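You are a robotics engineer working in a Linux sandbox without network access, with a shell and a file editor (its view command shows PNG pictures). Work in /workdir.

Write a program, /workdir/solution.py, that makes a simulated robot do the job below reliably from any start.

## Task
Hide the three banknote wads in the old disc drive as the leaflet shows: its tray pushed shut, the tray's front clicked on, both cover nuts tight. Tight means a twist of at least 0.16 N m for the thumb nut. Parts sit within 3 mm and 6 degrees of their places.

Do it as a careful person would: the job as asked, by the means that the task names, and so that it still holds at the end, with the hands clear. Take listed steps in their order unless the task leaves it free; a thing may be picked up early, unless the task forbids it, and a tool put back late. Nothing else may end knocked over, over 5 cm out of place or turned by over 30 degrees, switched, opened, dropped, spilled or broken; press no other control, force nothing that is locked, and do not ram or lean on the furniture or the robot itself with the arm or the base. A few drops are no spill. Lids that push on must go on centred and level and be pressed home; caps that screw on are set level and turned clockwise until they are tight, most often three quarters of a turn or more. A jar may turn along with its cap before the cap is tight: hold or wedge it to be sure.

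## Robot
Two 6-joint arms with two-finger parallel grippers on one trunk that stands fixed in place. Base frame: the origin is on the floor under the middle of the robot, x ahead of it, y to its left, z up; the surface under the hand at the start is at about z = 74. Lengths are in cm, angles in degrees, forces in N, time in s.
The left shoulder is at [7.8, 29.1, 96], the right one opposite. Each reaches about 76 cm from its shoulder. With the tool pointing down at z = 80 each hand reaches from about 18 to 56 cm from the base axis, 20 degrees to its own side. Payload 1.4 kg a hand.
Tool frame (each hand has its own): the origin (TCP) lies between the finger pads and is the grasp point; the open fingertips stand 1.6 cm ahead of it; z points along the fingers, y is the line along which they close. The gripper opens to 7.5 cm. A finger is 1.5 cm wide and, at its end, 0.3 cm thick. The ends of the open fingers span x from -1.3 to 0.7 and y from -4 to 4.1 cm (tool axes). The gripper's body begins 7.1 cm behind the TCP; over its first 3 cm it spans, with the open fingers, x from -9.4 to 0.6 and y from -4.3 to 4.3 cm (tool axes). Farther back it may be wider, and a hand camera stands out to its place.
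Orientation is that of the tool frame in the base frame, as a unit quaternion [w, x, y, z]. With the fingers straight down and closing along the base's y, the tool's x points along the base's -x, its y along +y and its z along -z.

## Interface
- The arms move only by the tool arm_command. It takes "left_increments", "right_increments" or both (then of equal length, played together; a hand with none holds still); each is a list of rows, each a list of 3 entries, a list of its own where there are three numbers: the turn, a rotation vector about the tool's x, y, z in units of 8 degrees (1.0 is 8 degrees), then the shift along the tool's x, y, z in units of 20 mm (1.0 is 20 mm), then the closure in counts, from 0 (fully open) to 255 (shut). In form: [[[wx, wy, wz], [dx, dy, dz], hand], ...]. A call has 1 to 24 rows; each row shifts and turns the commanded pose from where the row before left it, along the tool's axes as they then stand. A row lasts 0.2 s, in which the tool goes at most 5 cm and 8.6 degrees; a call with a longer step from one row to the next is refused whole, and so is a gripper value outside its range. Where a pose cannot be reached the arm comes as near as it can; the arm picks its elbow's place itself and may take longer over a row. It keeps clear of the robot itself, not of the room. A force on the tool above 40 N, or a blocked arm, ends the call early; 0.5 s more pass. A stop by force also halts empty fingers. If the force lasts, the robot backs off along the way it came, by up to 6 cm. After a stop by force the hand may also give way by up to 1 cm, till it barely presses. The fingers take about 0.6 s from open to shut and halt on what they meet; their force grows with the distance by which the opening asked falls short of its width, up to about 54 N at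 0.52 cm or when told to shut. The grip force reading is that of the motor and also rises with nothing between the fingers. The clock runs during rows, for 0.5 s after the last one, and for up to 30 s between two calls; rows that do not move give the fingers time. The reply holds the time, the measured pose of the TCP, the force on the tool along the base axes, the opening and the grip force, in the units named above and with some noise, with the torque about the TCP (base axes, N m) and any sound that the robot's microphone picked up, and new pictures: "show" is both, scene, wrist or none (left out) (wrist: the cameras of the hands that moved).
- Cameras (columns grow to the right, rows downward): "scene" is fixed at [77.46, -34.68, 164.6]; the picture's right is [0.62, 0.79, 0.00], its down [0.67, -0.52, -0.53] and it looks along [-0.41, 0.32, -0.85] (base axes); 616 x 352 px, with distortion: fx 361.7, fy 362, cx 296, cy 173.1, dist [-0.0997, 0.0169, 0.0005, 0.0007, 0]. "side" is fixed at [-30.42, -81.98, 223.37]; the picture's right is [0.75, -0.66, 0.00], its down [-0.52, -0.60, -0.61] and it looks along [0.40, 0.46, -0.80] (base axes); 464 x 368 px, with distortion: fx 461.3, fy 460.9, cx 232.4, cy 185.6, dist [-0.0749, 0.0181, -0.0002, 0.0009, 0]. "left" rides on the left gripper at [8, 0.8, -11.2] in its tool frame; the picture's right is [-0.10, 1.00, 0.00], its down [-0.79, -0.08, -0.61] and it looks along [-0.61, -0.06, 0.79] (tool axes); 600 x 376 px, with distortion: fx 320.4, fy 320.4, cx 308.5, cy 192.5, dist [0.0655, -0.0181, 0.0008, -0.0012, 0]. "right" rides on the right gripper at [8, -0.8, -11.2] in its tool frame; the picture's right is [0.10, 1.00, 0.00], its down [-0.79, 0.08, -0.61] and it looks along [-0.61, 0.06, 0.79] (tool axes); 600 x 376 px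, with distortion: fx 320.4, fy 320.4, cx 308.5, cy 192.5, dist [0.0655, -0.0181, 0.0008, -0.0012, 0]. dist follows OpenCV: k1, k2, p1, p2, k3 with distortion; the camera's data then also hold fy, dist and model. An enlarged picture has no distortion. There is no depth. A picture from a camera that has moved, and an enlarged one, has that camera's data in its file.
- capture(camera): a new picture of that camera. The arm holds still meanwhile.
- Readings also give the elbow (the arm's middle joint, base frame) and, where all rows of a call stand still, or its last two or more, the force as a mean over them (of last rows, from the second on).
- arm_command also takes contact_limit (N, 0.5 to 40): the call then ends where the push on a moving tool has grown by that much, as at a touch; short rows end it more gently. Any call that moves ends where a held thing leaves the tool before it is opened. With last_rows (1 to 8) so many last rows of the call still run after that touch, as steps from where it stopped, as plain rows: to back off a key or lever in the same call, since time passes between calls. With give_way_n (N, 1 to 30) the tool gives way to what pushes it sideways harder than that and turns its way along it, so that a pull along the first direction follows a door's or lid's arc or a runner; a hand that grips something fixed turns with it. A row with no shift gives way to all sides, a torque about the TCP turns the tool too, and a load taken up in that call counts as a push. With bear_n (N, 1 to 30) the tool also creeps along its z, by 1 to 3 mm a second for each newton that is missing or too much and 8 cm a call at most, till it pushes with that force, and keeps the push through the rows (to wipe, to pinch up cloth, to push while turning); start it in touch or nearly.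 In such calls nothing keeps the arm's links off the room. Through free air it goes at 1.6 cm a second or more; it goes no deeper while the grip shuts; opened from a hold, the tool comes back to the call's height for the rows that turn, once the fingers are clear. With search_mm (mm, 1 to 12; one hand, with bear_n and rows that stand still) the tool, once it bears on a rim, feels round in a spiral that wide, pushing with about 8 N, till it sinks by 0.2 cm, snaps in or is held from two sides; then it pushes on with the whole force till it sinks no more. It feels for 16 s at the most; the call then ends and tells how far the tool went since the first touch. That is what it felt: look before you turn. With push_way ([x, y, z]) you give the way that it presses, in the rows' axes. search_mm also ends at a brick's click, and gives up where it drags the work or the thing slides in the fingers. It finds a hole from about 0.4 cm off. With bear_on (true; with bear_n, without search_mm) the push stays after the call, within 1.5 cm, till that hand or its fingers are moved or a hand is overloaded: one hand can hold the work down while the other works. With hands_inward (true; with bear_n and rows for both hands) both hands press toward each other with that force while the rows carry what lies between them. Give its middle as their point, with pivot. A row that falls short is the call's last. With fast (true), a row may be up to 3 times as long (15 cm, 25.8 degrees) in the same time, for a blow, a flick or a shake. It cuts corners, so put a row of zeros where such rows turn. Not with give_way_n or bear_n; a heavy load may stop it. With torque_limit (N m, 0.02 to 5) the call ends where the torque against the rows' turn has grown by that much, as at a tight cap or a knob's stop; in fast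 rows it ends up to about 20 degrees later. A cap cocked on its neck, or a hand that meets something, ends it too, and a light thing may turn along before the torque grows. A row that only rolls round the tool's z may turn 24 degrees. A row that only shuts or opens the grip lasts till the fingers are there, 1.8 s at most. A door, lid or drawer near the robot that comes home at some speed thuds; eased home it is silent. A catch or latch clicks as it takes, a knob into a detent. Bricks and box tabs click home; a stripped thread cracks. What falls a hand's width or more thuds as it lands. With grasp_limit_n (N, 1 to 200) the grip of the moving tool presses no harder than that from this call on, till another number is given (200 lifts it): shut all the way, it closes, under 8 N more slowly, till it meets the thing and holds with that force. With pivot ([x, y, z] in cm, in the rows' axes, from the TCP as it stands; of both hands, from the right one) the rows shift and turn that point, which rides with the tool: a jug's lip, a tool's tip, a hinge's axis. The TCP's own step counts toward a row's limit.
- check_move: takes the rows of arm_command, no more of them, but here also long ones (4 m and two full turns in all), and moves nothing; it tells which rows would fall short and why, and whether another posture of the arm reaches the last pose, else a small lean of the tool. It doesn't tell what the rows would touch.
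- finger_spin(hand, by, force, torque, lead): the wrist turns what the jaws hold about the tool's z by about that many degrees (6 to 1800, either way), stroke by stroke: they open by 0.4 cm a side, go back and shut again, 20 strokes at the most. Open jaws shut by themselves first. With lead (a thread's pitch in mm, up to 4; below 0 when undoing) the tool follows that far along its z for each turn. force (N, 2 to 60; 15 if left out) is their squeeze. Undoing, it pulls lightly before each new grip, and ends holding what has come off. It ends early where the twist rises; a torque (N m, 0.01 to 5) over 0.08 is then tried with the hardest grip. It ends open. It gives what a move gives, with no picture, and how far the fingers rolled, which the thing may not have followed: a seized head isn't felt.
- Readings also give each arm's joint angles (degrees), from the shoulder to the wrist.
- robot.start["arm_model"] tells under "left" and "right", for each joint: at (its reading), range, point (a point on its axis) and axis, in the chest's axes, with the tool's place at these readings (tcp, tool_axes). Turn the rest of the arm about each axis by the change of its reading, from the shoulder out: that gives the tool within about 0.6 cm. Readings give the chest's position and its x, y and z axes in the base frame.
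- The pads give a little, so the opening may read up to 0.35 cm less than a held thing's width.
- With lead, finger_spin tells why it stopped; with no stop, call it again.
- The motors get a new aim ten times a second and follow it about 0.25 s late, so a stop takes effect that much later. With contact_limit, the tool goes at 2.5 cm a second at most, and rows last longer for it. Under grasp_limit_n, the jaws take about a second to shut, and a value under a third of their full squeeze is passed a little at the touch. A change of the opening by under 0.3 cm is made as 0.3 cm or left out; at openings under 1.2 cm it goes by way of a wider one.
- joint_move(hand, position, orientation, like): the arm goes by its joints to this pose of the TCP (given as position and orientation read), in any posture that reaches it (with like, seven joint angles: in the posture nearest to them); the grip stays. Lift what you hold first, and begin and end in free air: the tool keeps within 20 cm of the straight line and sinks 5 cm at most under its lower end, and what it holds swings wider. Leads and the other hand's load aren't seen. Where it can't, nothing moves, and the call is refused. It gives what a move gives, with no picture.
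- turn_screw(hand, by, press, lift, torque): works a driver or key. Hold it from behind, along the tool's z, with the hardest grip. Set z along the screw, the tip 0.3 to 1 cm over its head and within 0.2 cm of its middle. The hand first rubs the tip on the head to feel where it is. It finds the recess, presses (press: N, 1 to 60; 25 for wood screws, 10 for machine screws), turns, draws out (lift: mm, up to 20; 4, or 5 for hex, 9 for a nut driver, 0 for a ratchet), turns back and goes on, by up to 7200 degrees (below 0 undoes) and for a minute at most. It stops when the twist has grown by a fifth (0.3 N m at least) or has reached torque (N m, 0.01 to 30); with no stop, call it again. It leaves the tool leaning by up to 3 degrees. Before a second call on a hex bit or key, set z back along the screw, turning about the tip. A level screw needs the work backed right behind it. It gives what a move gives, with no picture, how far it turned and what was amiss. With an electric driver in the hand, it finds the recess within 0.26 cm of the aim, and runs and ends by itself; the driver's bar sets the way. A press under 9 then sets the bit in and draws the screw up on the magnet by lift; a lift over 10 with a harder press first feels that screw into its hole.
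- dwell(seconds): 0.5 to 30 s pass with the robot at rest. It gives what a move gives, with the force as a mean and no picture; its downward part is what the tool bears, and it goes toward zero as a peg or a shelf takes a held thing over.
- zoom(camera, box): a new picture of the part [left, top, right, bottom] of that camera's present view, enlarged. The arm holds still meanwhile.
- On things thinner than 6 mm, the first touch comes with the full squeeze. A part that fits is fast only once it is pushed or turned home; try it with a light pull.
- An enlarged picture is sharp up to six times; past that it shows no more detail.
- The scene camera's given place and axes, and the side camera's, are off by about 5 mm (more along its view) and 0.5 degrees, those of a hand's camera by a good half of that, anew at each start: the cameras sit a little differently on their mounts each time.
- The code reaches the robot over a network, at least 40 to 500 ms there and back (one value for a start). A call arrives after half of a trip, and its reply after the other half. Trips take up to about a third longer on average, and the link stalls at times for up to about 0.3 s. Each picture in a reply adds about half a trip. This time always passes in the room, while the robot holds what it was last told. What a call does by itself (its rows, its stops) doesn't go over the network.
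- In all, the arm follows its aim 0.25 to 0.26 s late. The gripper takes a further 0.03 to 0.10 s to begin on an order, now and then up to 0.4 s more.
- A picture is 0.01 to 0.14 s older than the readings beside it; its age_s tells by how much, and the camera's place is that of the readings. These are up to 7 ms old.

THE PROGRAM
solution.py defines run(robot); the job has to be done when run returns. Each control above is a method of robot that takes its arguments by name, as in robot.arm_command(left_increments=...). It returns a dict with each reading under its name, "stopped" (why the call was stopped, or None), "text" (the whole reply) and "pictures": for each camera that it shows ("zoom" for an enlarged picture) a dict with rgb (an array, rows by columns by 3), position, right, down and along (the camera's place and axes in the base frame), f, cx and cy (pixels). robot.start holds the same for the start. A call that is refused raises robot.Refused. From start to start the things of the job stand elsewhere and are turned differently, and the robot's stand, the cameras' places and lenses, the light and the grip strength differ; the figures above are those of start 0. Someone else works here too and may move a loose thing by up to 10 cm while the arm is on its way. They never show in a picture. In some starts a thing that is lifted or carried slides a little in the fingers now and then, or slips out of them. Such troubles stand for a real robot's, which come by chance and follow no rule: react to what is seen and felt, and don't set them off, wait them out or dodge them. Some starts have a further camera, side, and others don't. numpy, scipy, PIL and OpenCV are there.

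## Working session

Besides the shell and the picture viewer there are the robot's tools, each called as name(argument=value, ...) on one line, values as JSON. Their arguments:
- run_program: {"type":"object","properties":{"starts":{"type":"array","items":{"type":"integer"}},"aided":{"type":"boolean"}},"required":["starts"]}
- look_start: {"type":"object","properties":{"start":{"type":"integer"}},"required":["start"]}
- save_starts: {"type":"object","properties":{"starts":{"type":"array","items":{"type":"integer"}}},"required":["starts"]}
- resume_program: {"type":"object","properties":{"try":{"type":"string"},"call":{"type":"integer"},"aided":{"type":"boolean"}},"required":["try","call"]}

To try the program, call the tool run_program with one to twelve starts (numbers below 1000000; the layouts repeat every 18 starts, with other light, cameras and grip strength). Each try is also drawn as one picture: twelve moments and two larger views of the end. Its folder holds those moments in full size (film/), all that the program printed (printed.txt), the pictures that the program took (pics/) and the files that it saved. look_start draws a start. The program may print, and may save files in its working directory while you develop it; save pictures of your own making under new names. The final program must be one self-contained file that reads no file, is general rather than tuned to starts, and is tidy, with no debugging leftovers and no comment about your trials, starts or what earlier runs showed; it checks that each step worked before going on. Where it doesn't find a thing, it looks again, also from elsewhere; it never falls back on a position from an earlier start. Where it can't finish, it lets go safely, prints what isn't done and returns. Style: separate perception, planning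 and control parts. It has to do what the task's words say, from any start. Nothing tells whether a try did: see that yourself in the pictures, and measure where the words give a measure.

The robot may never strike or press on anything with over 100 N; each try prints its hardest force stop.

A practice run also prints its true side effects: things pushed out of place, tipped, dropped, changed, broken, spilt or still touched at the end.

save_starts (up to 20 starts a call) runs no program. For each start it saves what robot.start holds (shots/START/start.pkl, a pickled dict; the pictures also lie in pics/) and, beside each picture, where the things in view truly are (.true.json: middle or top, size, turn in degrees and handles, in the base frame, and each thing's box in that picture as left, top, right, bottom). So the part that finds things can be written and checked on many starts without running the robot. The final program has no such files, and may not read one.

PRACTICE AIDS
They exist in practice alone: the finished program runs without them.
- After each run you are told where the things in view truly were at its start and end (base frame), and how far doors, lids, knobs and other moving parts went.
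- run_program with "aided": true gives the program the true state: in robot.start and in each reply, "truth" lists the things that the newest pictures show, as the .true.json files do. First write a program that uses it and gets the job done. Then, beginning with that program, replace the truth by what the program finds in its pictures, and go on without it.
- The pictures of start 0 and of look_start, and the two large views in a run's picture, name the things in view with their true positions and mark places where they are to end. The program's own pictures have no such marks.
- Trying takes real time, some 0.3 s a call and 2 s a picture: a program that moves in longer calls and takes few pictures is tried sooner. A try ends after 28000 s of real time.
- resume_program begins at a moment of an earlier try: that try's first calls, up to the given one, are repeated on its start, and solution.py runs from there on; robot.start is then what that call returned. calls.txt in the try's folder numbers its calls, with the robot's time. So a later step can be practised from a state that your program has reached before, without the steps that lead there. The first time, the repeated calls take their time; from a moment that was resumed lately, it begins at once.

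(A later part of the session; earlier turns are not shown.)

```bash
cd /workdir && cat src/a_base.py src/b_shape.py src/c_models.py
```

```text
"""Hides three banknote wads in an old disc drive and closes it up, step by step as the leaflet shows.

Parts of this file: geometry, models, perception, planning, control, the job.
Lengths are in cm and angles in degrees. The world frame has its origin on the parts board under the middle of
the drive; y runs from the tray to the studs and z points up.
"""
import itertools

import cv2
import numpy as np
from scipy.spatial import ConvexHull
from scipy.spatial.transform import Rotation


# ======================================================================================================================
# Geometry
# ======================================================================================================================

UP = np.array([0.0, 0.0, 1.0])
DOWN = np.diag([-1.0, 1.0, -1.0])
SIDES = (-1, 1)
CORNERS = list(itertools.product(SIDES, SIDES))


def turn(x=0.0, y=0.0, z=0.0):
    return cv2.Rodrigues(np.radians([x, y, z]).astype(float))[0]


def turn_vector(R):
    return np.degrees(Rotation.from_matrix(R).as_rotvec())


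def pose(p=(0, 0, 0), R=None):
    T = np.eye(4)
    T[:3, 3] = p
    if R is not None:
        T[:3, :3] = R
    return T


def flat_pose(x, y, z, yaw=0.0):
    return pose((x, y, z), turn(z=yaw))


def inverse(T):
    return pose(-T[:3, :3].T @ T[:3, 3], T[:3, :3].T)


def apply(T, points):
    return np.asarray(points, float) @ T[:3, :3].T + T[:3, 3]


def moved(T, twist):
    """T after a small shift and turn along its own axes."""
    return T @ pose(twist[:3], turn(*twist[3:]))


def twist_between(A, B):
    D = inverse(A) @ B
    return np.r_[D[:3, 3], turn_vector(D[:3, :3])]


def shifted(T, by):
    return pose(by) @ T


def raised(T, by):
    return shifted(T, UP * by)


def offset_between(A, B):
    """Shift and turn from A to B along the world's axes."""
    return np.r_[B[:3, 3] - A[:3, 3], turn_vector(B[:3, :3] @ A[:3, :3].T)]


def line(A, B, stride=1.5):
    """Poses on the straight way from A to B, without A."""
    twist = twist_between(A, B)
    count = int(max(np.linalg.norm(twist[:3]), np.linalg.norm(twist[3:]) / 3) / stride) + 1
    return [moved(A, twist * (k + 1) / count) for k in range(count)]


def unit(v):
    return v / np.maximum(np.linalg.norm(v, axis=-1, keepdims=True), 1e-9)


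def wrap(angle, period=360.0):
    return (angle + period / 2) % period - period / 2


def yaw_of(T):
    """Heading of a thing, taken from its y axis."""
    return np.degrees(np.arctan2(-T[0, 1], T[1, 1]))


def tilt_of(T):
    return np.degrees(np.arccos(np.clip(T[2, 2], -1, 1)))


def spread(shift, angle):
    """Covariance of a twist with these standard deviations."""
    return np.diag(np.r_[np.broadcast_to(shift, 3), np.broadcast_to(angle, 3)] ** 2.0)


def adjoint(T):
    """Maps a twist along the axes of T to the same motion along the axes of T's parent."""
    A = np.zeros((6, 6))
    A[:3, :3] = A[3:, 3:] = T[:3, :3]
    A[:3, 3:] = np.radians(np.cross(T[:3, 3], T[:3, :3].T).T)
    return A


def grid(*axes):
    return np.stack(np.meshgrid(*axes, indexing="ij"), -1).reshape(-1, len(axes))


def spiral(number, pitch):
    """The level offset for a try with this number; the tries fill a growing disc evenly."""
    return turn(z=137.5 * number) @ (pitch * np.sqrt(number), 0, 0)


def steps(reach, step):
    count = int(np.ceil(reach / step))
    return np.arange(-count, count + 1) * step

# ======================================================================================================================
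# Models
# ======================================================================================================================

HOLE, BLACK, STEEL, BRIGHT = (8, 8, 8), (36, 37, 38), (135, 138, 142), (200, 203, 206)
BLUE, WOOD, TABLE = (66, 94, 130), (180, 138, 88), (142, 144, 148)
BEIGE, WHITE, BRASS = (172, 168, 160), (215, 212, 200), (120, 92, 32)
GREEN, NOTE_GREEN, NOTE_YELLOW = (42, 112, 70), (165, 195, 125), (225, 222, 160)


class Shape:
    """Coloured boxes and upright cylinders, less upright bores."""

    def __init__(self, boxes=(), cylinders=(), bores=()):
        self.low = np.array([[min(r) for r in b[:3]] for b in boxes], float).reshape(-1, 3)
        self.high = np.array([[max(r) for r in b[:3]] for b in boxes], float).reshape(-1, 3)
        self.cylinders = np.array([(x, y, r, *z) for x, y, r, z, _ in cylinders], float).reshape(-1, 5)
        self.bores = np.array([(x, y, r, *z) for x, y, r, z in bores], float).reshape(-1, 5)
        self.colours = np.array([part[-1] for part in (*boxes, *cylinders)], float)
        self._sample_edges()
        self.corners = grid(*np.c_[self.points.min(0), self.points.max(0)])

    def _sample_edges(self):
        rows, axes = [], np.eye(3)
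        for low, high in zip(self.low, self.high):
            size, middle = high - low, (high + low) / 2
            for along in range(3):
                if size[along] < 0.25:
                    continue
                a, b = (along + 1) % 3, (along + 2) % 3
                count = int(np.clip(np.sqrt(size[along]) * 5 - 1.4, 1, 60) + size[along] / 2)
                for sa, sb, t in itertools.product((-1, 1), (-1, 1), (np.arange(count) + 1) / (count + 1) - 0.5):
                    point = middle + size * (axes[along] * t + (axes[a] * sa + axes[b] * sb) / 2)
                    rows.append((point, axes[along] * size[along] / count, axes[a] * sa, axes[b] * sb))
        for rings, side in ((self.cylinders, 1), (self.bores, -1)):
            for x, y, r, z0, z1 in rings:
                count = int(np.sqrt(r) * 8) * 4
                stride = max(0.2, 2 * np.pi * r / count)
                for angle in np.arange(count) * 2 * np.pi / count:
                    out = np.array([np.cos(angle), np.sin(angle), 0])
                    for z, cap in ((z0, -UP), (z1, UP)):
                        rows.append(((x, y, z) + out * r, np.cross(UP, out) * stride, out * side, cap))
        self.points, self.strides, self.face_a, self.face_b = (np.array(column, float) for column in zip(*rows))

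    def outline(self, eye):
        """Points on the outline of each part as seen from eye, the stride along it and the way out of the part."""
        sight = eye - self.points
        facing_a, facing_b = (sight * self.face_a).sum(1) > 0, (sight * self.face_b).sum(1) > 0
        keep = facing_a != facing_b
        points, strides, outs = [self.points[keep]], [self.strides[keep]], [(self.face_a + self.face_b)[keep]]
        for x, y, r, z0, z1 in self.cylinders:
            toward = eye[:2] - (x, y)
            if z1 - z0 > 0.35 and np.hypot(*toward) > 1.5 * r:
                count = int((z1 - z0) / 0.25)
                for side in (-1, 1):
                    angle = np.arctan2(toward[1], toward[0]) + side * np.arccos(r / np.hypot(*toward))
                    out = np.array([np.cos(angle), np.sin(angle), 0])
                    points.append((x, y, 0) + out * r + np.outer(np.linspace(z0, z1, count + 2)[1:-1], UP))
                    strides.append(np.tile(UP * 0.25, (count, 1)))
                    outs.append(np.tile(out, (count, 1)))
        return np.vstack(points), np.vstack(strides), np.vstack(outs)

    @staticmethod
    def _through_rings(rings, eye, rays):
        offset, rays = eye[:2] - rings[:, :2], rays.astype(float)
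        a = (rays[:, :2] ** 2).sum(1)[:, None] + 1e-12
        b = rays[:, :2] @ offset.T
        square = b * b - a * ((offset ** 2).sum(1) - rings[:, 2] ** 2)
        root = np.sqrt(np.maximum(square, 0))
        z0, z1 = (rings[:, 3] - eye[2]) / rays[:, 2:], (rings[:, 4] - eye[2]) / rays[:, 2:]
        enter = np.maximum((-b - root) / a, np.minimum(z0, z1))
        return np.where(square > 0, enter, np.inf), np.minimum((-b + root) / a, np.maximum(z0, z1))

    def cast(self, eye, rays):
        """Distance to the first surface along each ray, and its colour."""
        rays = np.where(abs(rays) < 1e-7, 1e-7, rays).astype(np.float32)
        enter, leave = -np.inf, np.inf
        for axis in range(3):
            a = np.float32(self.low[:, axis] - eye[axis]) / rays[:, axis, None]
            b = np.float32(self.high[:, axis] - eye[axis]) / rays[:, axis, None]
            enter, leave = np.maximum(enter, np.minimum(a, b)), np.minimum(leave, np.maximum(a, b))
        rings = self._through_rings(self.cylinders, eye, rays)
        enter, leave = np.hstack([enter, rings[0]]), np.hstack([leave, rings[1]])
        for start, end in zip(*(t.T[:, :, None] for t in self._through_rings(self.bores, eye, rays))):
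            enter = np.where((enter > start - 1e-3) & (enter < end), end + 1e-3, enter)
        depth = np.where((enter < leave) & (enter > 0), enter, np.inf)
        return depth.min(1), self.colours[depth.argmin(1)]

    def distance(self, points):
        """Signed distance from each point to the shape, measured along the axes."""
        def to_rings(rings):
            aside = np.linalg.norm(points[:, None, :2] - rings[:, :2], axis=2) - rings[:, 2]
            return np.maximum(aside, np.maximum(rings[:, 3] - points[:, 2:], points[:, 2:] - rings[:, 4]))

        to_boxes = np.maximum(self.low - points[:, None], points[:, None] - self.high).max(2)
        nearest = np.hstack([to_boxes, to_rings(self.cylinders)]).min(1)
        return np.maximum(nearest, -to_rings(self.bores + (0, 0, 0, 0, 9)).min(1, initial=np.inf))


def brackets(y, half, arm, thickness, z, colour):
    """Four corner brackets round a pocket with these half sizes."""
    boxes = []
    for a, b in CORNERS:
        inner, outer = np.array(half) * (a, b), np.add(half, thickness) * (a, b)
        boxes.append(((inner[0], outer[0]), (y + inner[1] - b * arm, y + outer[1]), z, colour))
        boxes.append(((inner[0] - a * arm, inner[0]), (y + inner[1], y + outer[1]), z, colour))
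    return boxes


def wall(x, y):
    return [(x, y, (0, 4.12), STEEL), (x, y, (4.12, 4.14), BRIGHT)]


def wad(height, colour):
    """A stack of notes: shaded sides under a brighter top note."""
    x, y = (-3.24, 3.24), (-2.54, 2.54)
    return Shape([(x, y, (0, height - 0.02), np.multiply(colour, (0.62, 0.72, 0.62))), (x, y, (height - 0.02, height), colour)])


TABLE_TOP, BOARD_THICKNESS, STAND_HEIGHT = 74.0, 0.8, 0.6
BOARD_X, BOARD_Y = (-18.48, 11.48), (-43.0, 37.0)
POCKETS, STUDS, STUD_TOP = (-4.4, 2.6), [(-5.2, 8.7), (5.2, 8.7)], 5.1
THREAD_LENGTH, THREAD_PITCH = 0.6, 0.1
TRAY_TRAVEL, TRAY_MIDDLE, TRAY_FACE = 12.5, -3.12, -10.0

BOARD = Shape([(BOARD_X, BOARD_Y, (-BOARD_THICKNESS, -0.02), WOOD),
               (np.add(BOARD_X, (0.56, -0.56)), np.add(BOARD_Y, (0.56, -0.56)), (-0.1, 0), BLUE),
               *(((a * 7.35, a * 8.15), (b * 7.6, b * 10.05), (0, 0.8), WOOD) for a, b in CORNERS),
               *(((a * 5.4, a * 8.15), (b * 10.05, b * 10.85), (0, 0.8), WOOD) for a, b in CORNERS)])
DRIVE = Shape([((-7.3, 7.3), (-10, 10), (0, 0.26), STEEL), *wall((-7.3, 7.3), (9.73, 10)),
               *(box for a in SIDES for box in wall((a * 7.03, a * 7.3), (-10, 10))),
               *(((a * 6.23, a * 7.03), (-9.9, 4.2), (2.47, 2.72), BLACK) for a in SIDES),
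               *(box for y in POCKETS for box in brackets(y, (3.36, 2.66), 1.2, 0.25, (0.26, 0.81), BLACK))],
              [*((a * 4.8, y, 0.49, (0.26, 1.5), BLACK) for a in SIDES for y in (-7.8, 6.6)),
               (-4.8, 6.6, 0.2, (1.5, 2.0), BLACK), (4.8, -7.8, 0.2, (1.5, 2.0), BLACK),
               *((x, y, 0.68, (0.26, 4.2), BLACK) for x, y in STUDS),
               *((x, y, 0.29, (4.2, STUD_TOP), BRIGHT) for x, y in STUDS)])
TRAY = Shape([((-6.39, 6.39), (TRAY_FACE, 3.77), (2.82, 3.64), BLACK),
              ((-4, 4), (-10.9, TRAY_FACE), (2.84, 3.04), BLACK)],
             [(a * 3.0, -10.55, 0.21, (3.04, 3.85), BLACK) for a in SIDES], [(0, TRAY_MIDDLE, 6.13, (3.0, 3.64))])
TRAY_BED = Shape(brackets(TRAY_MIDDLE, (3.33, 2.62), 0.97, 0.25, (3.05, 3.35), BLACK),
                 [(0, TRAY_MIDDLE, 5.6, (3.02, 3.05), BEIGE)])
THICK_WAD, SLIM_WAD = wad(1.07, NOTE_GREEN), wad(0.58, NOTE_YELLOW)
CARD = Shape([((-5.6, 5.6), (-8, 8), (0, 0.17), GREEN),
              *(((a * 0.8, a * 2.8), (-a * 3.81, -a * 5.81), (0.17, 0.33), BLACK) for a in SIDES),
              *(((a * 3.53, a * 4.19), (a * 3.04, a * 5.59), (0.17, 0.56), WHITE) for a in SIDES)],
             [(0, 0, 1.4, (0.17, 1.1), GREEN), (0, 0, 1.4, (1.1, 1.12), BRIGHT)],
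             [(a * 4.8, -a * 7.2, 0.3, (0, 0.17)) for a in SIDES])
COVER = Shape([((-7.56, 7.56), (-10.12, 10.12), (1.2, 1.4), BEIGE), ((-0.91, 0.91), (-4.04, 4.29), (1.4, 2.58), BLACK),
               *(((a * 7.35, a * 7.56), (-10.12, 10.12), (0, 1.2), BEIGE) for a in SIDES),
               ((-7.56, 7.56), (9.91, 10.12), (0, 1.2), BEIGE)],
              bores=[(x, 8.59, 0.41, (1.2, 1.4)) for x, _ in STUDS])
FRONT = Shape([((0.45, 0.6), (-7.15, 7.15), (-0.76, 0.76), BLACK), ((-0.6, 0.45), (-4.12, 4.12), (-0.4, 0.76), BLACK),
               *(((-0.6, 0.45), (a * 4.12, a * 7.15), (-0.76, 0.76), BLACK) for a in SIDES),
               ((0.6, 0.61), (-6, 6), (-0.11, 0.11), BRIGHT)],
              [(-0.1, a * 3.0, 0.27, z, HOLE) for a in SIDES for z in ((-0.405, -0.4), (0.76, 0.765))])
NUT = Shape(cylinders=[(0, 0, 0.62, (0, 0.4), BRASS), (0, 0, 1.16, (0.4, 1.39), BRASS), (0, 0, 0.33, (1.46, 1.47), BLACK)])
UPRIGHT, UPSIDE_DOWN = pose((0, 0, 0.76)), pose((0, 0, 0.76), turn(y=180))
FACE_UP, FACE_DOWN = pose((0, 0, 0.6), turn(y=-90)), pose((0, 0, 0.6), turn(y=90))
GROUND = Shape([((-300, 300), (-300, 300), (-1.0, -0.9), BLUE)])

# A finger in tool axes, with y counted outward from its pad: its outline seen from the hand's camera, and
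# cross sections given as z, front x, back x and thickness.
FINGER_OUTLINE = np.array([(0.7, 2.42, -5.4), (0.68, 0.74, -1.35), (0.64, 0.27, 1.4), (0.64, 0, 1.4),
                           (-0.46, 0, 1.4), (-1.72, 0, 0.01), (-2.55, 0.06, -0.9), (-4.12, 0.17, -2.7)])
FINGER_SECTIONS = np.array([(1.53, 0.64, -0.46, 0.27), (-1.35, 0.68, -2.95, 0.74), (-5.4, 0.7, -7.2, 2.42),
                            (-7.1, 0.7, -9.4, 3.0)])
HAND_POINTS = np.vstack([grid((-9.4, -4.4, 0.6), (-4.3, 0, 4.3), (-7.1, -10.1)),
                         grid((6.0,), (-3, 0, 3), (-12.5,)), grid((10.0,), (-3, 0, 3), (-9.5, -12.5))])
HAND_OUTLINE = np.vstack([grid((0.6,), (-4, 4), (1.5,)), grid((-8, -4.4, 0.6), (-5.9, 5.9), (-4, -10)),
                          grid((9.6,), (-3, 3), (-10.5, -12.5))])
PAD_MIDDLE, CAMERA_PLACE = np.array([0.0, 0.0, 1.1]), np.array([8.0, 0.0, -11.2])
WIDEST = 7.49


def finger_points(opening, side, heights):
    """Corners of one finger's cross sections at these places along the tool."""
    front, back, thickness = (np.interp(-heights, -FINGER_SECTIONS[:, 0], column) for column in FINGER_SECTIONS.T[1:])
    return np.vstack([np.c_[back + (front - back) * share, side * (opening / 2 + thickness * out), heights]
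                      for share in (0, 0.5, 1) for out in (0, 1)])


def gripper_points(opening):
    heights = np.r_[FINGER_SECTIONS[0, 0] - np.arange(10) * 0.5, -4.2, -5.4]
    return np.vstack([*(finger_points(opening, side, heights) for side in SIDES), HAND_POINTS])


def room_from_trunk(tools):
    """How far a hand at these poses (base frame) stays from the robot's bench and from the arms' columns on it."""
    x, y, z = np.moveaxis(tools[:, :3, :3] @ HAND_OUTLINE.T + tools[:, :3, 3:], 1, 0)
    return np.minimum(np.maximum(x - 17.3, z - 85.5), np.maximum(np.hypot(x - 6, abs(y) - 30) - 6.6, z - 103.3)).min(1)


class Kinematics:
    """One arm: a turning base, three parallel joints and two wrist joints whose axes cross."""

    def __init__(self, model, chest):
        self.used = [k for k, (low, high) in enumerate(model["range"]) if high > low]
        self.limits = np.array(model["range"])[self.used]
        self.zero = np.array(model["at"])[self.used]
        self.axes = unit(np.array(model["axis"])[self.used]) @ chest[:3, :3].T
        self.points = apply(chest, np.array(model["point"])[self.used])
        self.tool = chest @ pose(model["tcp"], Rotation.from_matrix(np.transpose(model["tool_axes"])).as_matrix())
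        straight = np.r_[self.zero[:4], self.limits[4].mean(), self.zero[5]]
        (self.tool, self.axes, self.points), self.zero = self.chain(straight), straight
        self.wrist = self.points[5] + self.axes[5] * ((self.points[4] - self.points[5]) @ self.axes[5])
        self.out = np.cross(self.axes[1], UP)
        links = np.diff(np.vstack([self.points[:4], self.wrist]), axis=0)
        self.links = links @ self.out - 1j * links[:, 2]
        self.straight_elbow = self.zero[2] - np.degrees(np.angle(self.links[2] / self.links[1]))

    def chain(self, joints):
        """The tool's pose, the joints' axes and a point on each, for one posture or an array of them."""
        angles = np.radians(joints - self.zero)
        turns = Rotation.from_rotvec((self.axes * angles[..., None]).reshape(-1, 3)).as_matrix()
        links = np.zeros((*angles.shape, 4, 4))
        links[..., :3, :3], links[..., 3, 3] = turns.reshape(*angles.shape, 3, 3), 1
        links[..., :3, 3] = self.points - np.einsum("...ij,...j->...i", links[..., :3, :3], self.points)
        for k in range(1, 6):
            links[..., k, :, :] = links[..., k - 1, :, :] @ links[..., k, :, :]
        axes, points = (np.einsum("...ij,...j->...i", links[..., :3, :3], v) for v in (self.axes, self.points))
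        return links[..., 5, :, :] @ self.tool, axes, points + links[..., :3, 3]

    def forward(self, joints):
        return self.chain(joints)[0]

    def jacobian(self, joints):
        """The tool's twist, along its own axes, for one degree of each joint."""
        tool, axes, points = self.chain(joints)
        return np.vstack([tool[:3, :3].T @ np.radians(np.cross(axes, tool[:3, 3] - points)).T, tool[:3, :3].T @ axes.T])

    def solve(self, tool, bend=0.0):
        """Joint angles for one tool pose or an array of them. Rather than bend the elbow less, the arm falls short."""
        motion = tool.reshape(-1, 4, 4) @ inverse(self.tool)
        wrist = motion[:, :3, :3] @ self.wrist + motion[:, :3, 3] - self.points[0]
        base = np.arctan2(wrist @ np.cross(self.axes[0], self.out), wrist @ self.out)
        frame = self.axes[[4, 1, 5]]
        rest = Rotation.from_rotvec(-base[:, None] * self.axes[0]).as_matrix() @ motion[:, :3, :3]
        pitch, swing, roll = Rotation.from_matrix(frame @ rest @ frame.T).as_euler("YXZ").T
        offset, upper, fore, hand = self.links
        span = np.hypot(wrist[:, 0], wrist[:, 1]) - 1j * wrist[:, 2] - offset - hand * np.exp(1j * pitch)
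        cosine = (abs(span) ** 2 - abs(upper) ** 2 - abs(fore) ** 2) / (2 * abs(upper * fore))
        elbow = np.arccos(np.clip(cosine, -1, np.cos(np.radians(bend)))) - np.angle(fore / upper)
        shoulder = np.angle(span / (upper + fore * np.exp(1j * elbow)))
        joints = self.zero + np.degrees(np.c_[base, shoulder, elbow, pitch - shoulder - elbow, swing, roll])
        middle = self.limits.mean(1)
        return (middle + wrap(joints - middle)).reshape(*tool.shape[:-2], 6)

    def room(self, joints):
        """How far, in degrees, the postures are from each joint's limit or from a straight elbow."""
        low = np.where(np.arange(6) == 2, self.straight_elbow + 14, self.limits[:, 0])
        return np.minimum(joints - low, self.limits[:, 1] - joints)

    def weight_torques(self, joints):
        """Rough torques (N m) of the links' weights about the joints."""
        tool, axes, points = self.chain(joints)
        masses = ((1, 1.2, points[..., 1:3, :].mean(-2)), (2, 1.0, points[..., 2:4, :].mean(-2)),
                  (3, 0.4, points[..., 3, :]), (5, 1.0, tool[..., :3, :] @ (-4.4, 0, -13, 1)))
        return sum(0.0981 * mass * (np.cross(centre[..., None, :] - points, -UP) * axes).sum(-1) * (np.arange(6) <= link)
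                   for link, mass, centre in masses)
```

```bash
cd /workdir && cat src/d_track.py src/e_filter.py
```

```text
# ======================================================================================================================
# Perception
# ======================================================================================================================

class Body:
    """A shape with a pose, in the world or (when held) in the hand. With a spread, a fit may move it."""

    def __init__(self, shape, place=None, spread=None, held=False):
        self.shape, self.spread, self.held = shape, spread, held
        self.pose = np.eye(4) if place is None else place
        self.match, self.seen, self.doubt = 0.0, 0.0, spread

    @property
    def evidence(self):
        return (self.match - 0.45) * self.seen

    def corners(self):
        return apply(self.pose, self.shape.corners)

    def edges(self, view, scene):
        """The outline points that the view should show, with the colour step expected across each."""
        to_camera = view.to_camera(self)
        points, strides, outs = self.shape.outline(inverse(to_camera)[:3, 3])
        local = apply(to_camera, points)
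        shown = (local[:, 2] > 3) & view.shows(view.pixels(local))
        local, points, strides, outs = local[shown], points[shown], strides[shown], outs[shown]
        rays = unit(local)
        across = unit(np.cross(rays, strides @ to_camera[:3, :3].T))
        across *= np.sign((across * (outs @ to_camera[:3, :3].T)).sum(1, keepdims=True))
        probes = [rays + across * offset / view.focal[0] for offset in (-0.01, -1.3, 1.3)]
        depth, colour = view.cast(scene, unit(np.vstack(probes)), self)
        on_edge, inside, outside = colour.reshape(3, -1, 3)
        contrast = (outside - inside) / (outside + inside + 30)
        keep = abs(depth[:len(rays)] + view.FAVOUR - np.linalg.norm(local, axis=1)) < 0.12
        keep &= (np.linalg.norm(contrast, axis=1) > 0.13) & (abs(on_edge - inside).sum(1) < 1)
        grey = contrast.mean(1, keepdims=True)
        hue = np.linalg.norm(contrast - grey, axis=1, keepdims=True)
        coloured = hue > 0.7 * abs(grey)
        contrast = unit(np.stack([contrast - 0.85 * grey * coloured, contrast - grey * (~coloured & (hue > 0.13))], 1))
        if self.shape is NUT:
            contrast[np.isfinite(view.cast([self], unit(probes[2]))[0])] = unit(np.outer(SIDES[::-1], np.ones(3)))
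        return Edges(self, points[keep], strides[keep], outs[keep], contrast[keep])


class Fingers(Body):
    """The two dark fingers, as the camera of their own hand sees them."""

    def __init__(self, opening, spread):
        super().__init__(None, None, spread, held=True)
        self.opening = opening

    def edges(self, view, scene):
        points, strides, outs = [], [], []
        for side in SIDES:
            outline = (FINGER_OUTLINE + (0, self.opening / 2, 0)) * (1, side, 1)
            for start, end in zip(outline, outline[1:]):
                count = max(1, int(np.linalg.norm(end - start) / 0.2))
                for share in (np.arange(count) + 0.5) / count:
                    points.append(start + (end - start) * share)
                    strides.append((end - start) / count * 2)
                    outs.append(side * unit(np.cross(points[-1] - view.mount[:3, 3], end - start)))
        return Edges(self, np.array(points), np.array(strides), np.array(outs), unit(np.ones((len(points), 2, 3))))


class View:
    """One picture, freed of distortion, and the pose of what carries the camera."""

    FAVOUR = 0.15

    def __init__(self, picture, carrier, mount=None):
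        self.focal = np.array([picture["f"], picture.get("fy", picture["f"])])
        self.centre = np.array([picture["cx"], picture["cy"]])
        self.rgb = picture["rgb"].astype(np.float32)
        self.usable = np.ones(self.rgb.shape[:2], np.uint8)
        if picture.get("dist") is not None:
            lens = np.array([[self.focal[0], 0, self.centre[0]], [0, self.focal[1], self.centre[1]], [0, 0, 1]])
            source = cv2.initUndistortRectifyMap(lens, np.array(picture["dist"]), None, lens,
                                                 self.usable.shape[::-1], cv2.CV_32FC1)
            self.rgb = cv2.remap(self.rgb, *source, cv2.INTER_CUBIC, borderMode=cv2.BORDER_REPLICATE)
            self.usable = cv2.erode(cv2.remap(self.usable, *source, cv2.INTER_NEAREST), np.ones((5, 5)))
        self.smooth = cv2.GaussianBlur(np.maximum(self.rgb, 0), (0, 0), 0.7)
        self.carrier, self.mount = carrier, np.eye(4) if mount is None else mount
        self.doubt, self.maps, self.smaller = None, None, {}

    @property
    def camera(self):
        return self.carrier @ self.mount

    def reduced(self, factor):
        """The same view with fewer pixels."""
        if factor <= 1:
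            return self
        if factor not in self.smaller:
            height, width = np.array(self.usable.shape) // factor
            rgb, usable = (cv2.resize(image[:height * factor, :width * factor], (width, height),
                                      interpolation=cv2.INTER_AREA) for image in (self.rgb, self.usable))
            (f, fy), (cx, cy) = self.focal / factor, (self.centre + 0.5) / factor - 0.5
            self.smaller[factor] = View({"rgb": rgb, "f": f, "fy": fy, "cx": cx, "cy": cy}, self.carrier, self.mount)
            self.smaller[factor].usable = usable
        self.smaller[factor].carrier = self.carrier
        return self.smaller[factor]

    def pixels(self, local):
        return np.clip(local[..., :2] / np.maximum(local[..., 2:], 1e-3), -3, 3) * self.focal + self.centre

    def to_camera(self, body):
        return inverse(self.mount if body.held else self.camera) @ body.pose

    def sample(self, pixels):
        return cv2.remap(self.smooth, pixels.astype(np.float32), None, cv2.INTER_LINEAR)

    def shows(self, pixels):
        column, row = np.round(pixels[..., 0]).astype(int), np.round(pixels[..., 1]).astype(int)
        height, width = self.usable.shape
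        inside = (column > 1) & (column < width - 2) & (row > 1) & (row < height - 2)
        return inside & (self.usable[row * inside, column * inside] > 0)

    def share_shown(self, body):
        return self.shows(self.pixels(apply(self.to_camera(body), body.shape.points))).mean()

    def hull(self, local, margin=0.0):
        """A mask of the hull of these points (camera axes)."""
        mask, local = np.zeros_like(self.usable), local[local[:, 2] > 0.3]
        if len(local) > 2:
            outline = cv2.convexHull(np.round(self.pixels(local)).astype(np.int32))
            cv2.fillConvexPoly(mask, outline, 1)
            cv2.polylines(mask, [outline], True, 1, max(1, int(2 * margin * self.focal[0] / 320)))
        return mask

    def likeness(self, earlier, body):
        """How well the fine detail on a held body agrees with that in an earlier view of the same camera."""
        mask = self.hull(apply(self.to_camera(body), body.shape.points)) & self.usable & earlier.usable
        mask = cv2.erode(mask, np.ones((9, 9))) > 0
        now, before = (unit((cv2.GaussianBlur(image, (0, 0), 0.8) - cv2.GaussianBlur(image, (0, 0), 2.0))[mask].ravel())
                       for image in (np.log(self.smooth + 8), np.log(earlier.smooth + 8)))
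        return now @ before

    def hide(self, local, margin):
        self.usable[self.hull(local, margin) > 0] = 0

    def hide_fingers(self, to_camera, opening, margin):
        for side, k in itertools.product(SIDES, range(len(FINGER_SECTIONS) - 1)):
            self.hide(apply(to_camera, finger_points(opening, side, FINGER_SECTIONS[k:k + 2, 0])), margin)

    def hide_gripper(self, opening):
        self.hide_fingers(inverse(self.mount), opening, 2.5)
        self.hide(apply(inverse(self.mount), grid((-9.4, 0.6), (-9, 9), (-5.8, -12))), 2.5)

    def hide_other_hand(self, tool, opening):
        self.hide_fingers(inverse(self.camera) @ tool, opening, 8)
        self.hide(apply(inverse(self.camera) @ tool, grid(np.linspace(-9.4, 0.6, 5), (-5, 0, 5), np.linspace(-6, -30, 7))), 8)

    def cast(self, bodies, rays, favoured=None):
        """Depth and colour along each ray. A favoured body shows even where it has sunk a little into another."""
        depth, colour = np.full(len(rays), np.inf), np.tile(np.array(TABLE, float), (len(rays), 1))
        for body in bodies:
            back = inverse(self.to_camera(body))
            distance, found = body.shape.cast(back[:3, 3], rays @ back[:3, :3].T)
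            distance = distance - self.FAVOUR * (body is favoured)
            nearer = distance < depth
            depth[nearer], colour[nearer] = distance[nearer], found[nearer]
        return depth, colour

    def colours(self, body, points, scene):
        """The colours at these points of a body, and which of the points can be seen."""
        local = apply(self.to_camera(body), points)
        pixels = self.pixels(local)
        free = self.cast(scene, unit(local))[0] > np.linalg.norm(local, axis=1) - 0.15
        return self.sample(pixels[None])[0], self.shows(pixels) & free

    def scan(self, edges, shifts):
        """How well the edges fit, at a coarse scale, after each of these shifts (camera axes)."""
        self.maps = self.maps or EdgeMaps(self)
        total, weights = np.zeros(len(shifts), np.float32), 5.0
        for e in edges:
            _, normals, weight = e.in_picture(self)
            for k, point in enumerate(apply(self.to_camera(e.body), e.points)):
                total += self.maps.strength(self.pixels(point + shifts), normals[k], e.contrast[k, 0]) * weight[k]
            weights += weight.sum()
        return total / weights


class EdgeMaps:
    """For each direction and colour step, how strong an edge lies near each place of a view."""

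    CELL, UNSEEN = 3, 0.08

    def __init__(self, view):
        self.usable, self.maps = view.usable > 0, {}
        level = cv2.blur(view.smooth, (7, 7)) + 15
        self.slopes = [cv2.Sobel(view.smooth, cv2.CV_32F, *way) / 4 / level for way in ((1, 0), (0, 1))]

    def strength(self, pixels, normal, contrast):
        key = (round(np.arctan2(normal[1], normal[0]) * 8 / np.pi) % 16, *np.round(contrast * 2.2))
        if key not in self.maps:
            gx, gy = (cv2.transform(slope, np.float32([unit(np.array(key[1:]))])) for slope in self.slopes)
            c, s = np.float32([np.cos(key[0] * np.pi / 8), np.sin(key[0] * np.pi / 8)])
            strength = np.maximum(gx * c + gy * s - 1.5 * abs(gy * c - gx * s) - 0.03, 0)
            strength = np.where(self.usable, strength / (strength + 0.12), np.float32(self.UNSEEN))
            strength = cv2.blur(cv2.dilate(strength, np.ones((self.CELL, self.CELL))), (self.CELL, self.CELL))
            self.maps[key] = np.pad(strength[1::self.CELL, 1::self.CELL], 1, constant_values=self.UNSEEN)
        coarse = self.maps[key]
        cells = np.clip((pixels + 0.5) / self.CELL + 1, 0, np.subtract(coarse.shape[::-1], 1)).astype(int)
        return coarse[cells[:, 1], cells[:, 0]]


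class Edges:
    """Outline points of a body, each with the stride to the next, the way out and the colour step that way.

    Two steps are given for each, since shade and the gleam of metal may turn the brightness round.
    """

    def __init__(self, body, points, strides, outs, contrast):
        self.body, self.points, self.strides, self.outs, self.contrast = body, points, strides, outs, contrast

    def thinned(self, count):
        keep = slice(None, None, len(self.points) // count + 1)
        return Edges(self.body, self.points[keep], self.strides[keep] * keep.step, self.outs[keep], self.contrast[keep])

    def in_picture(self, view):
        """Pixels, outward normals and weights of the points."""
        to_camera = view.to_camera(self.body)
        pixels = view.pixels(apply(to_camera, self.points))
        along = (view.pixels(apply(to_camera, self.points + self.strides * 0.1)) - pixels) * 10
        normals = unit(along[:, ::-1] * (1, -1))
        out = view.pixels(apply(to_camera, self.points + self.outs * 0.01)) - pixels
        normals *= np.where((out * normals).sum(1, keepdims=True) < 0, -1, 1)
        return pixels, normals, np.minimum(1.0, np.linalg.norm(along, axis=1) / 6)

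    def search(self, view, reach):
        """Finds the edge across each point. Returns the found pixels, the normals and a weight for each."""
        pixels, normals, weights = self.in_picture(view)
        if not len(pixels):
            return pixels, normals, weights
        span = np.arange(-int(2 * reach) - 3, int(2 * reach) + 4)
        line = pixels[:, None] + normals[:, None] * span[:, None]
        sideways = normals[:, None, ::-1] * (1.2, -1.2)
        profile = sum(view.sample(line + sideways * k) for k in (-1, 0, 1)) / 3
        level = cv2.blur(profile, (9, 1), borderType=cv2.BORDER_REPLICATE)[:, 1:-1] + 15
        slope = (profile[:, 2:] - profile[:, :-2]) * view.shows(line)[:, 1:-1, None]
        sharp = (slope @ self.contrast.transpose(0, 2, 1)).max(2)
        strength = (slope / level @ self.contrast.transpose(0, 2, 1)).max(2)[:, 1:-1]
        left, middle, right = sharp[:, :-2], sharp[:, 1:-1], sharp[:, 2:]
        peak = (middle >= left) & (middle > right) & (strength > 0.05) & (middle > 4)
        score = peak * strength / (strength * peak + 0.25) * np.exp(-0.5 * (span[2:-2] / reach) ** 2)
        best = (np.arange(len(pixels)), score.argmax(1))
        offset = span[2:-2][best[1]] + (right - left)[best] / np.maximum(2 * (2 * middle - left - right)[best], 1e-6)
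        found = peak[best] * np.minimum(1.0, strength[best] / 0.2)
        return pixels + normals * (offset * peak[best])[:, None], normals, weights * found


def track(view, bodies, carrier_spread, reaches=(8, 5, 3, 2, 1.5), others=(), expected=None):
    """Fits the camera's carrier and all movable bodies to the edges in a view; others only hide things.

    expected holds the poses that the spreads refer to, carrier first, if the fit is to begin elsewhere.
    """
    scene = [body for body in (*bodies, *others) if body.shape is not None]
    movable = [body for body in bodies if body.spread is not None]
    expected = expected or [view.carrier] + [body.pose for body in movable]
    weights = [np.linalg.inv(s) for s in [carrier_spread] + [body.spread for body in movable]]
    size = 6 * len(expected)
    for number, reach in enumerate(reaches):
        if number % 2 == 0:
            edges = [body.edges(view, scene) for body in bodies]
        found = [e.search(view, reach) for e in edges]
        for softness in (1.0, 0.6, 0.4):
            H, g = np.zeros((size, size)), np.zeros(size)
            for k, now in enumerate([view.carrier] + [body.pose for body in movable]):
                H[6 * k:6 * k + 6, 6 * k:6 * k + 6] = weights[k]
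                g[6 * k:6 * k + 6] = weights[k] @ twist_between(now, expected[k])
            for e, (targets, normals, weight) in zip(edges, found):
                to_camera = view.to_camera(e.body)
                local = apply(to_camera, e.points)
                miss = ((targets - view.pixels(local)) * normals).sum(1)
                pull = normals * view.focal / local[:, 2:]
                pull = np.c_[pull, -(pull * local[:, :2]).sum(1) / local[:, 2]]
                in_camera = np.c_[pull, np.radians(np.cross(local, pull))]
                J = np.zeros((len(miss), size))
                if not e.body.held:
                    J[:, :6] = -in_camera @ adjoint(inverse(view.mount))
                if e.body.spread is not None:
                    k = 6 * movable.index(e.body) + 6
                    J[:, k:k + 6] = in_camera @ adjoint(to_camera)
                weight = weight / (1 + (miss / (reach * softness)) ** 2) ** 2 / (1.0 + 0.4 * reach) ** 2
                H += J.T @ (J * weight[:, None])
                g += J.T @ (miss * weight)
            step = np.linalg.solve(H, g)
            view.carrier = moved(view.carrier, step[:6])
            for k, body in enumerate(movable, 1):
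                body.pose = moved(body.pose, step[6 * k:6 * k + 6])
    doubt = np.linalg.inv(H)
    view.doubt = doubt[:6, :6]
    for k, body in enumerate(movable, 1):
        body.doubt = doubt[6 * k:6 * k + 6, 6 * k:6 * k + 6]
    for e, (targets, normals, weight) in zip(edges, found):
        pixels, _, full = e.in_picture(view)
        close = np.exp(-0.5 * (((targets - pixels) * normals).sum(1) / (0.6 + view.focal[0] / 800)) ** 2)
        e.body.seen = full.sum()
        e.body.match = (weight * close).sum() / (full.sum() + 2)
    return overall_match(bodies)


def overall_match(bodies):
    return sum(body.match * body.seen for body in bodies) / (sum(body.seen for body in bodies) + 5)


def peaks(scores, places, count, apart):
    """Indices of the best scores whose places lie apart from each other."""
    found, scores = [], np.array(scores, float)
    while len(found) < count and scores.max() > 0:
        found.append(scores.argmax())
        scores[np.linalg.norm(places - places[found[-1]], axis=1) < apart] = 0
    return found


def register(view, bodies, carrier_spread, reach, turns, others=(), heights=(-0.6, 0.6), coarse=1, tries=4):
    """Like track, for a camera whose pose is only roughly known: searches over turns and shifts first."""
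    prior, places = view.carrier, [body.pose for body in bodies]
    expected = [prior] + [body.pose for body in bodies if body.spread is not None]
    small = view.reduced(coarse)
    edges = [body.edges(small, [*bodies, *others]) for body in bodies if not body.held]
    points = np.vstack([apply(e.body.pose, e.points) for e in edges])
    if len(points) < 10:
        return 0.0
    middle = np.median(points, axis=0)
    step = 3 * np.linalg.norm(middle - view.camera[:3, 3]) / small.focal[0]
    shifts = grid(steps(reach, step), steps(reach, step), heights)
    guesses = []
    for angle in turns:
        small.carrier = pose(middle, turn(z=angle)) @ pose(-middle) @ prior
        scores = small.scan(edges, -shifts @ small.camera[:3, :3])
        guesses += [(scores[k], shifted(small.carrier, shifts[k])) for k in peaks(scores, shifts[:, :2], 2, 2.5 * step)]

    def fit(on, guess, reaches):
        on.carrier = guess
        for body, place in zip(bodies, places):
            body.pose = place
        return track(on, bodies, carrier_spread, reaches, others, expected), on.carrier

    fits = [fit(small, guess, (7, 5, 3, 2)) for _, guess in sorted(guesses, key=lambda g: -g[0])[:tries]]
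    return fit(view, max(fits, key=lambda f: f[0])[1], (5, 3, 2, 1.5))[0]


def camera_pose(picture):
    axes = np.c_[picture["right"], picture["down"], picture["along"]]
    return pose(picture["position"], Rotation.from_matrix(axes).as_matrix())


def find_mount(picture, mount, opening):
    """The camera's true place on the hand, from where it sees the fingers, and how well they match."""
    view = View(picture, np.eye(4), mount)
    fingers = Fingers(opening, spread(0.5, 0.35))
    shifts = grid(steps(1.1, 0.1), steps(1.1, 0.1), steps(1.4, 0.2))
    scores = view.scan([fingers.edges(view, [])], shifts)
    fits = []
    for k in peaks(scores, shifts, 3, 0.35):
        fingers.pose = pose(mount[:3, :3] @ shifts[k])
        match = track(view, [fingers], spread(1, 1), (5, 3, 2, 1.5), expected=[view.carrier, np.eye(4)])
        fits.append((inverse(fingers.pose) @ mount, match))
    return max(fits, key=lambda f: f[1])


class PoseFilter:
    """Learns from the pictures where a hand truly is, given what its motors read.

    The state holds the base's place in the world, a twist at the tool, and for each joint an offset, a gain,
    a sag under weight, a play, and a leftover that is forgotten as the arm moves on.
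    """

    SPREAD = np.concatenate([(1.2, 1.2, 0.2, 0.1, 0.1, 1.0), (0.08, 0.08, 0.08, 0.25, 0.25, 0.25),
                             (1.5, 2, 2, 2.5, 2.5, 2.5), [0.7] * 6, (0.01, 0.15, 0.25, 0.5, 0.5, 0.5),
                             [0.12] * 6, (0.12, 0.12, 0.15, 0.25, 0.25, 0.25)])
    USUAL = np.array([0.0, 45, 80, 50, 90, 0])
    MEMORY = 40.0
    NOISE = spread(0.015, 0.06)

    def __init__(self, kinematics, base):
        self.kinematics, self.base = kinematics, base
        self.state, self.doubt = np.zeros(len(self.SPREAD)), np.diag(self.SPREAD ** 2)
        self.last = self.USUAL

    def _terms(self, joints, lean):
        kept = np.exp(-np.linalg.norm(joints - self.last, axis=-1, keepdims=True) / self.MEMORY)
        terms = (1.0, (joints - self.USUAL) / 57, self.kinematics.weight_torques(joints), lean, kept)
        return np.stack(np.broadcast_arrays(*terms), -2)

    def _errors(self, joints, lean):
        return (self._terms(joints, lean) * self.state[12:].reshape(-1, 6)).sum(-2)

    def tool(self, joints, lean=0.0):
        """The tool's true pose in the world. lean tells which way each joint last moved."""
        in_base = self.kinematics.forward(joints + self._errors(joints, lean))
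        return moved(self.base, self.state[:6]) @ in_base @ moved(np.eye(4), self.state[6:12])

    def joints(self, tool, lean=0.0):
        """The readings at which the tool truly has this pose."""
        in_base = inverse(moved(self.base, self.state[:6])) @ tool @ inverse(moved(np.eye(4), self.state[6:12]))
        true = self.kinematics.solve(in_base)
        return true - self._errors(true - self._errors(true, lean), lean)

    def expect(self, joints, lean):
        """Moves the filter on to this posture. Returns the tool's pose and its covariance."""
        kept = np.r_[np.ones(len(self.state) - 6), self._terms(joints, lean)[-1]]
        self.state = self.state * kept
        self.doubt = self.doubt * np.outer(kept, kept) + np.diag((1 - kept ** 2) * self.SPREAD ** 2)
        self.last = joints
        true = joints + self._errors(joints, lean)
        J = self.kinematics.jacobian(true)
        self.H = np.hstack([adjoint(inverse(self.kinematics.forward(true))), np.eye(6),
                            *(J * term for term in self._terms(joints, lean))])
        self.expected = self.tool(joints, lean), self.H @ self.doubt @ self.H.T + self.NOISE
        return self.expected

    def follow_board(self, motion, shift, yaw):
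        """Takes in that the world has moved by about this much."""
        self.base = inverse(motion) @ self.base
        self.doubt[:6, :6] += spread((shift, shift, 0), (0, 0, yaw))

    def learn(self, tool, doubt):
        """Takes in the pose and covariance that a picture made of the expected ones."""
        expected, prior = self.expected
        gain = self.doubt @ self.H.T @ np.linalg.inv(prior)
        self.state = self.state + gain @ twist_between(expected, tool)
        self.doubt = self.doubt - gain @ (prior - doubt) @ gain.T
```

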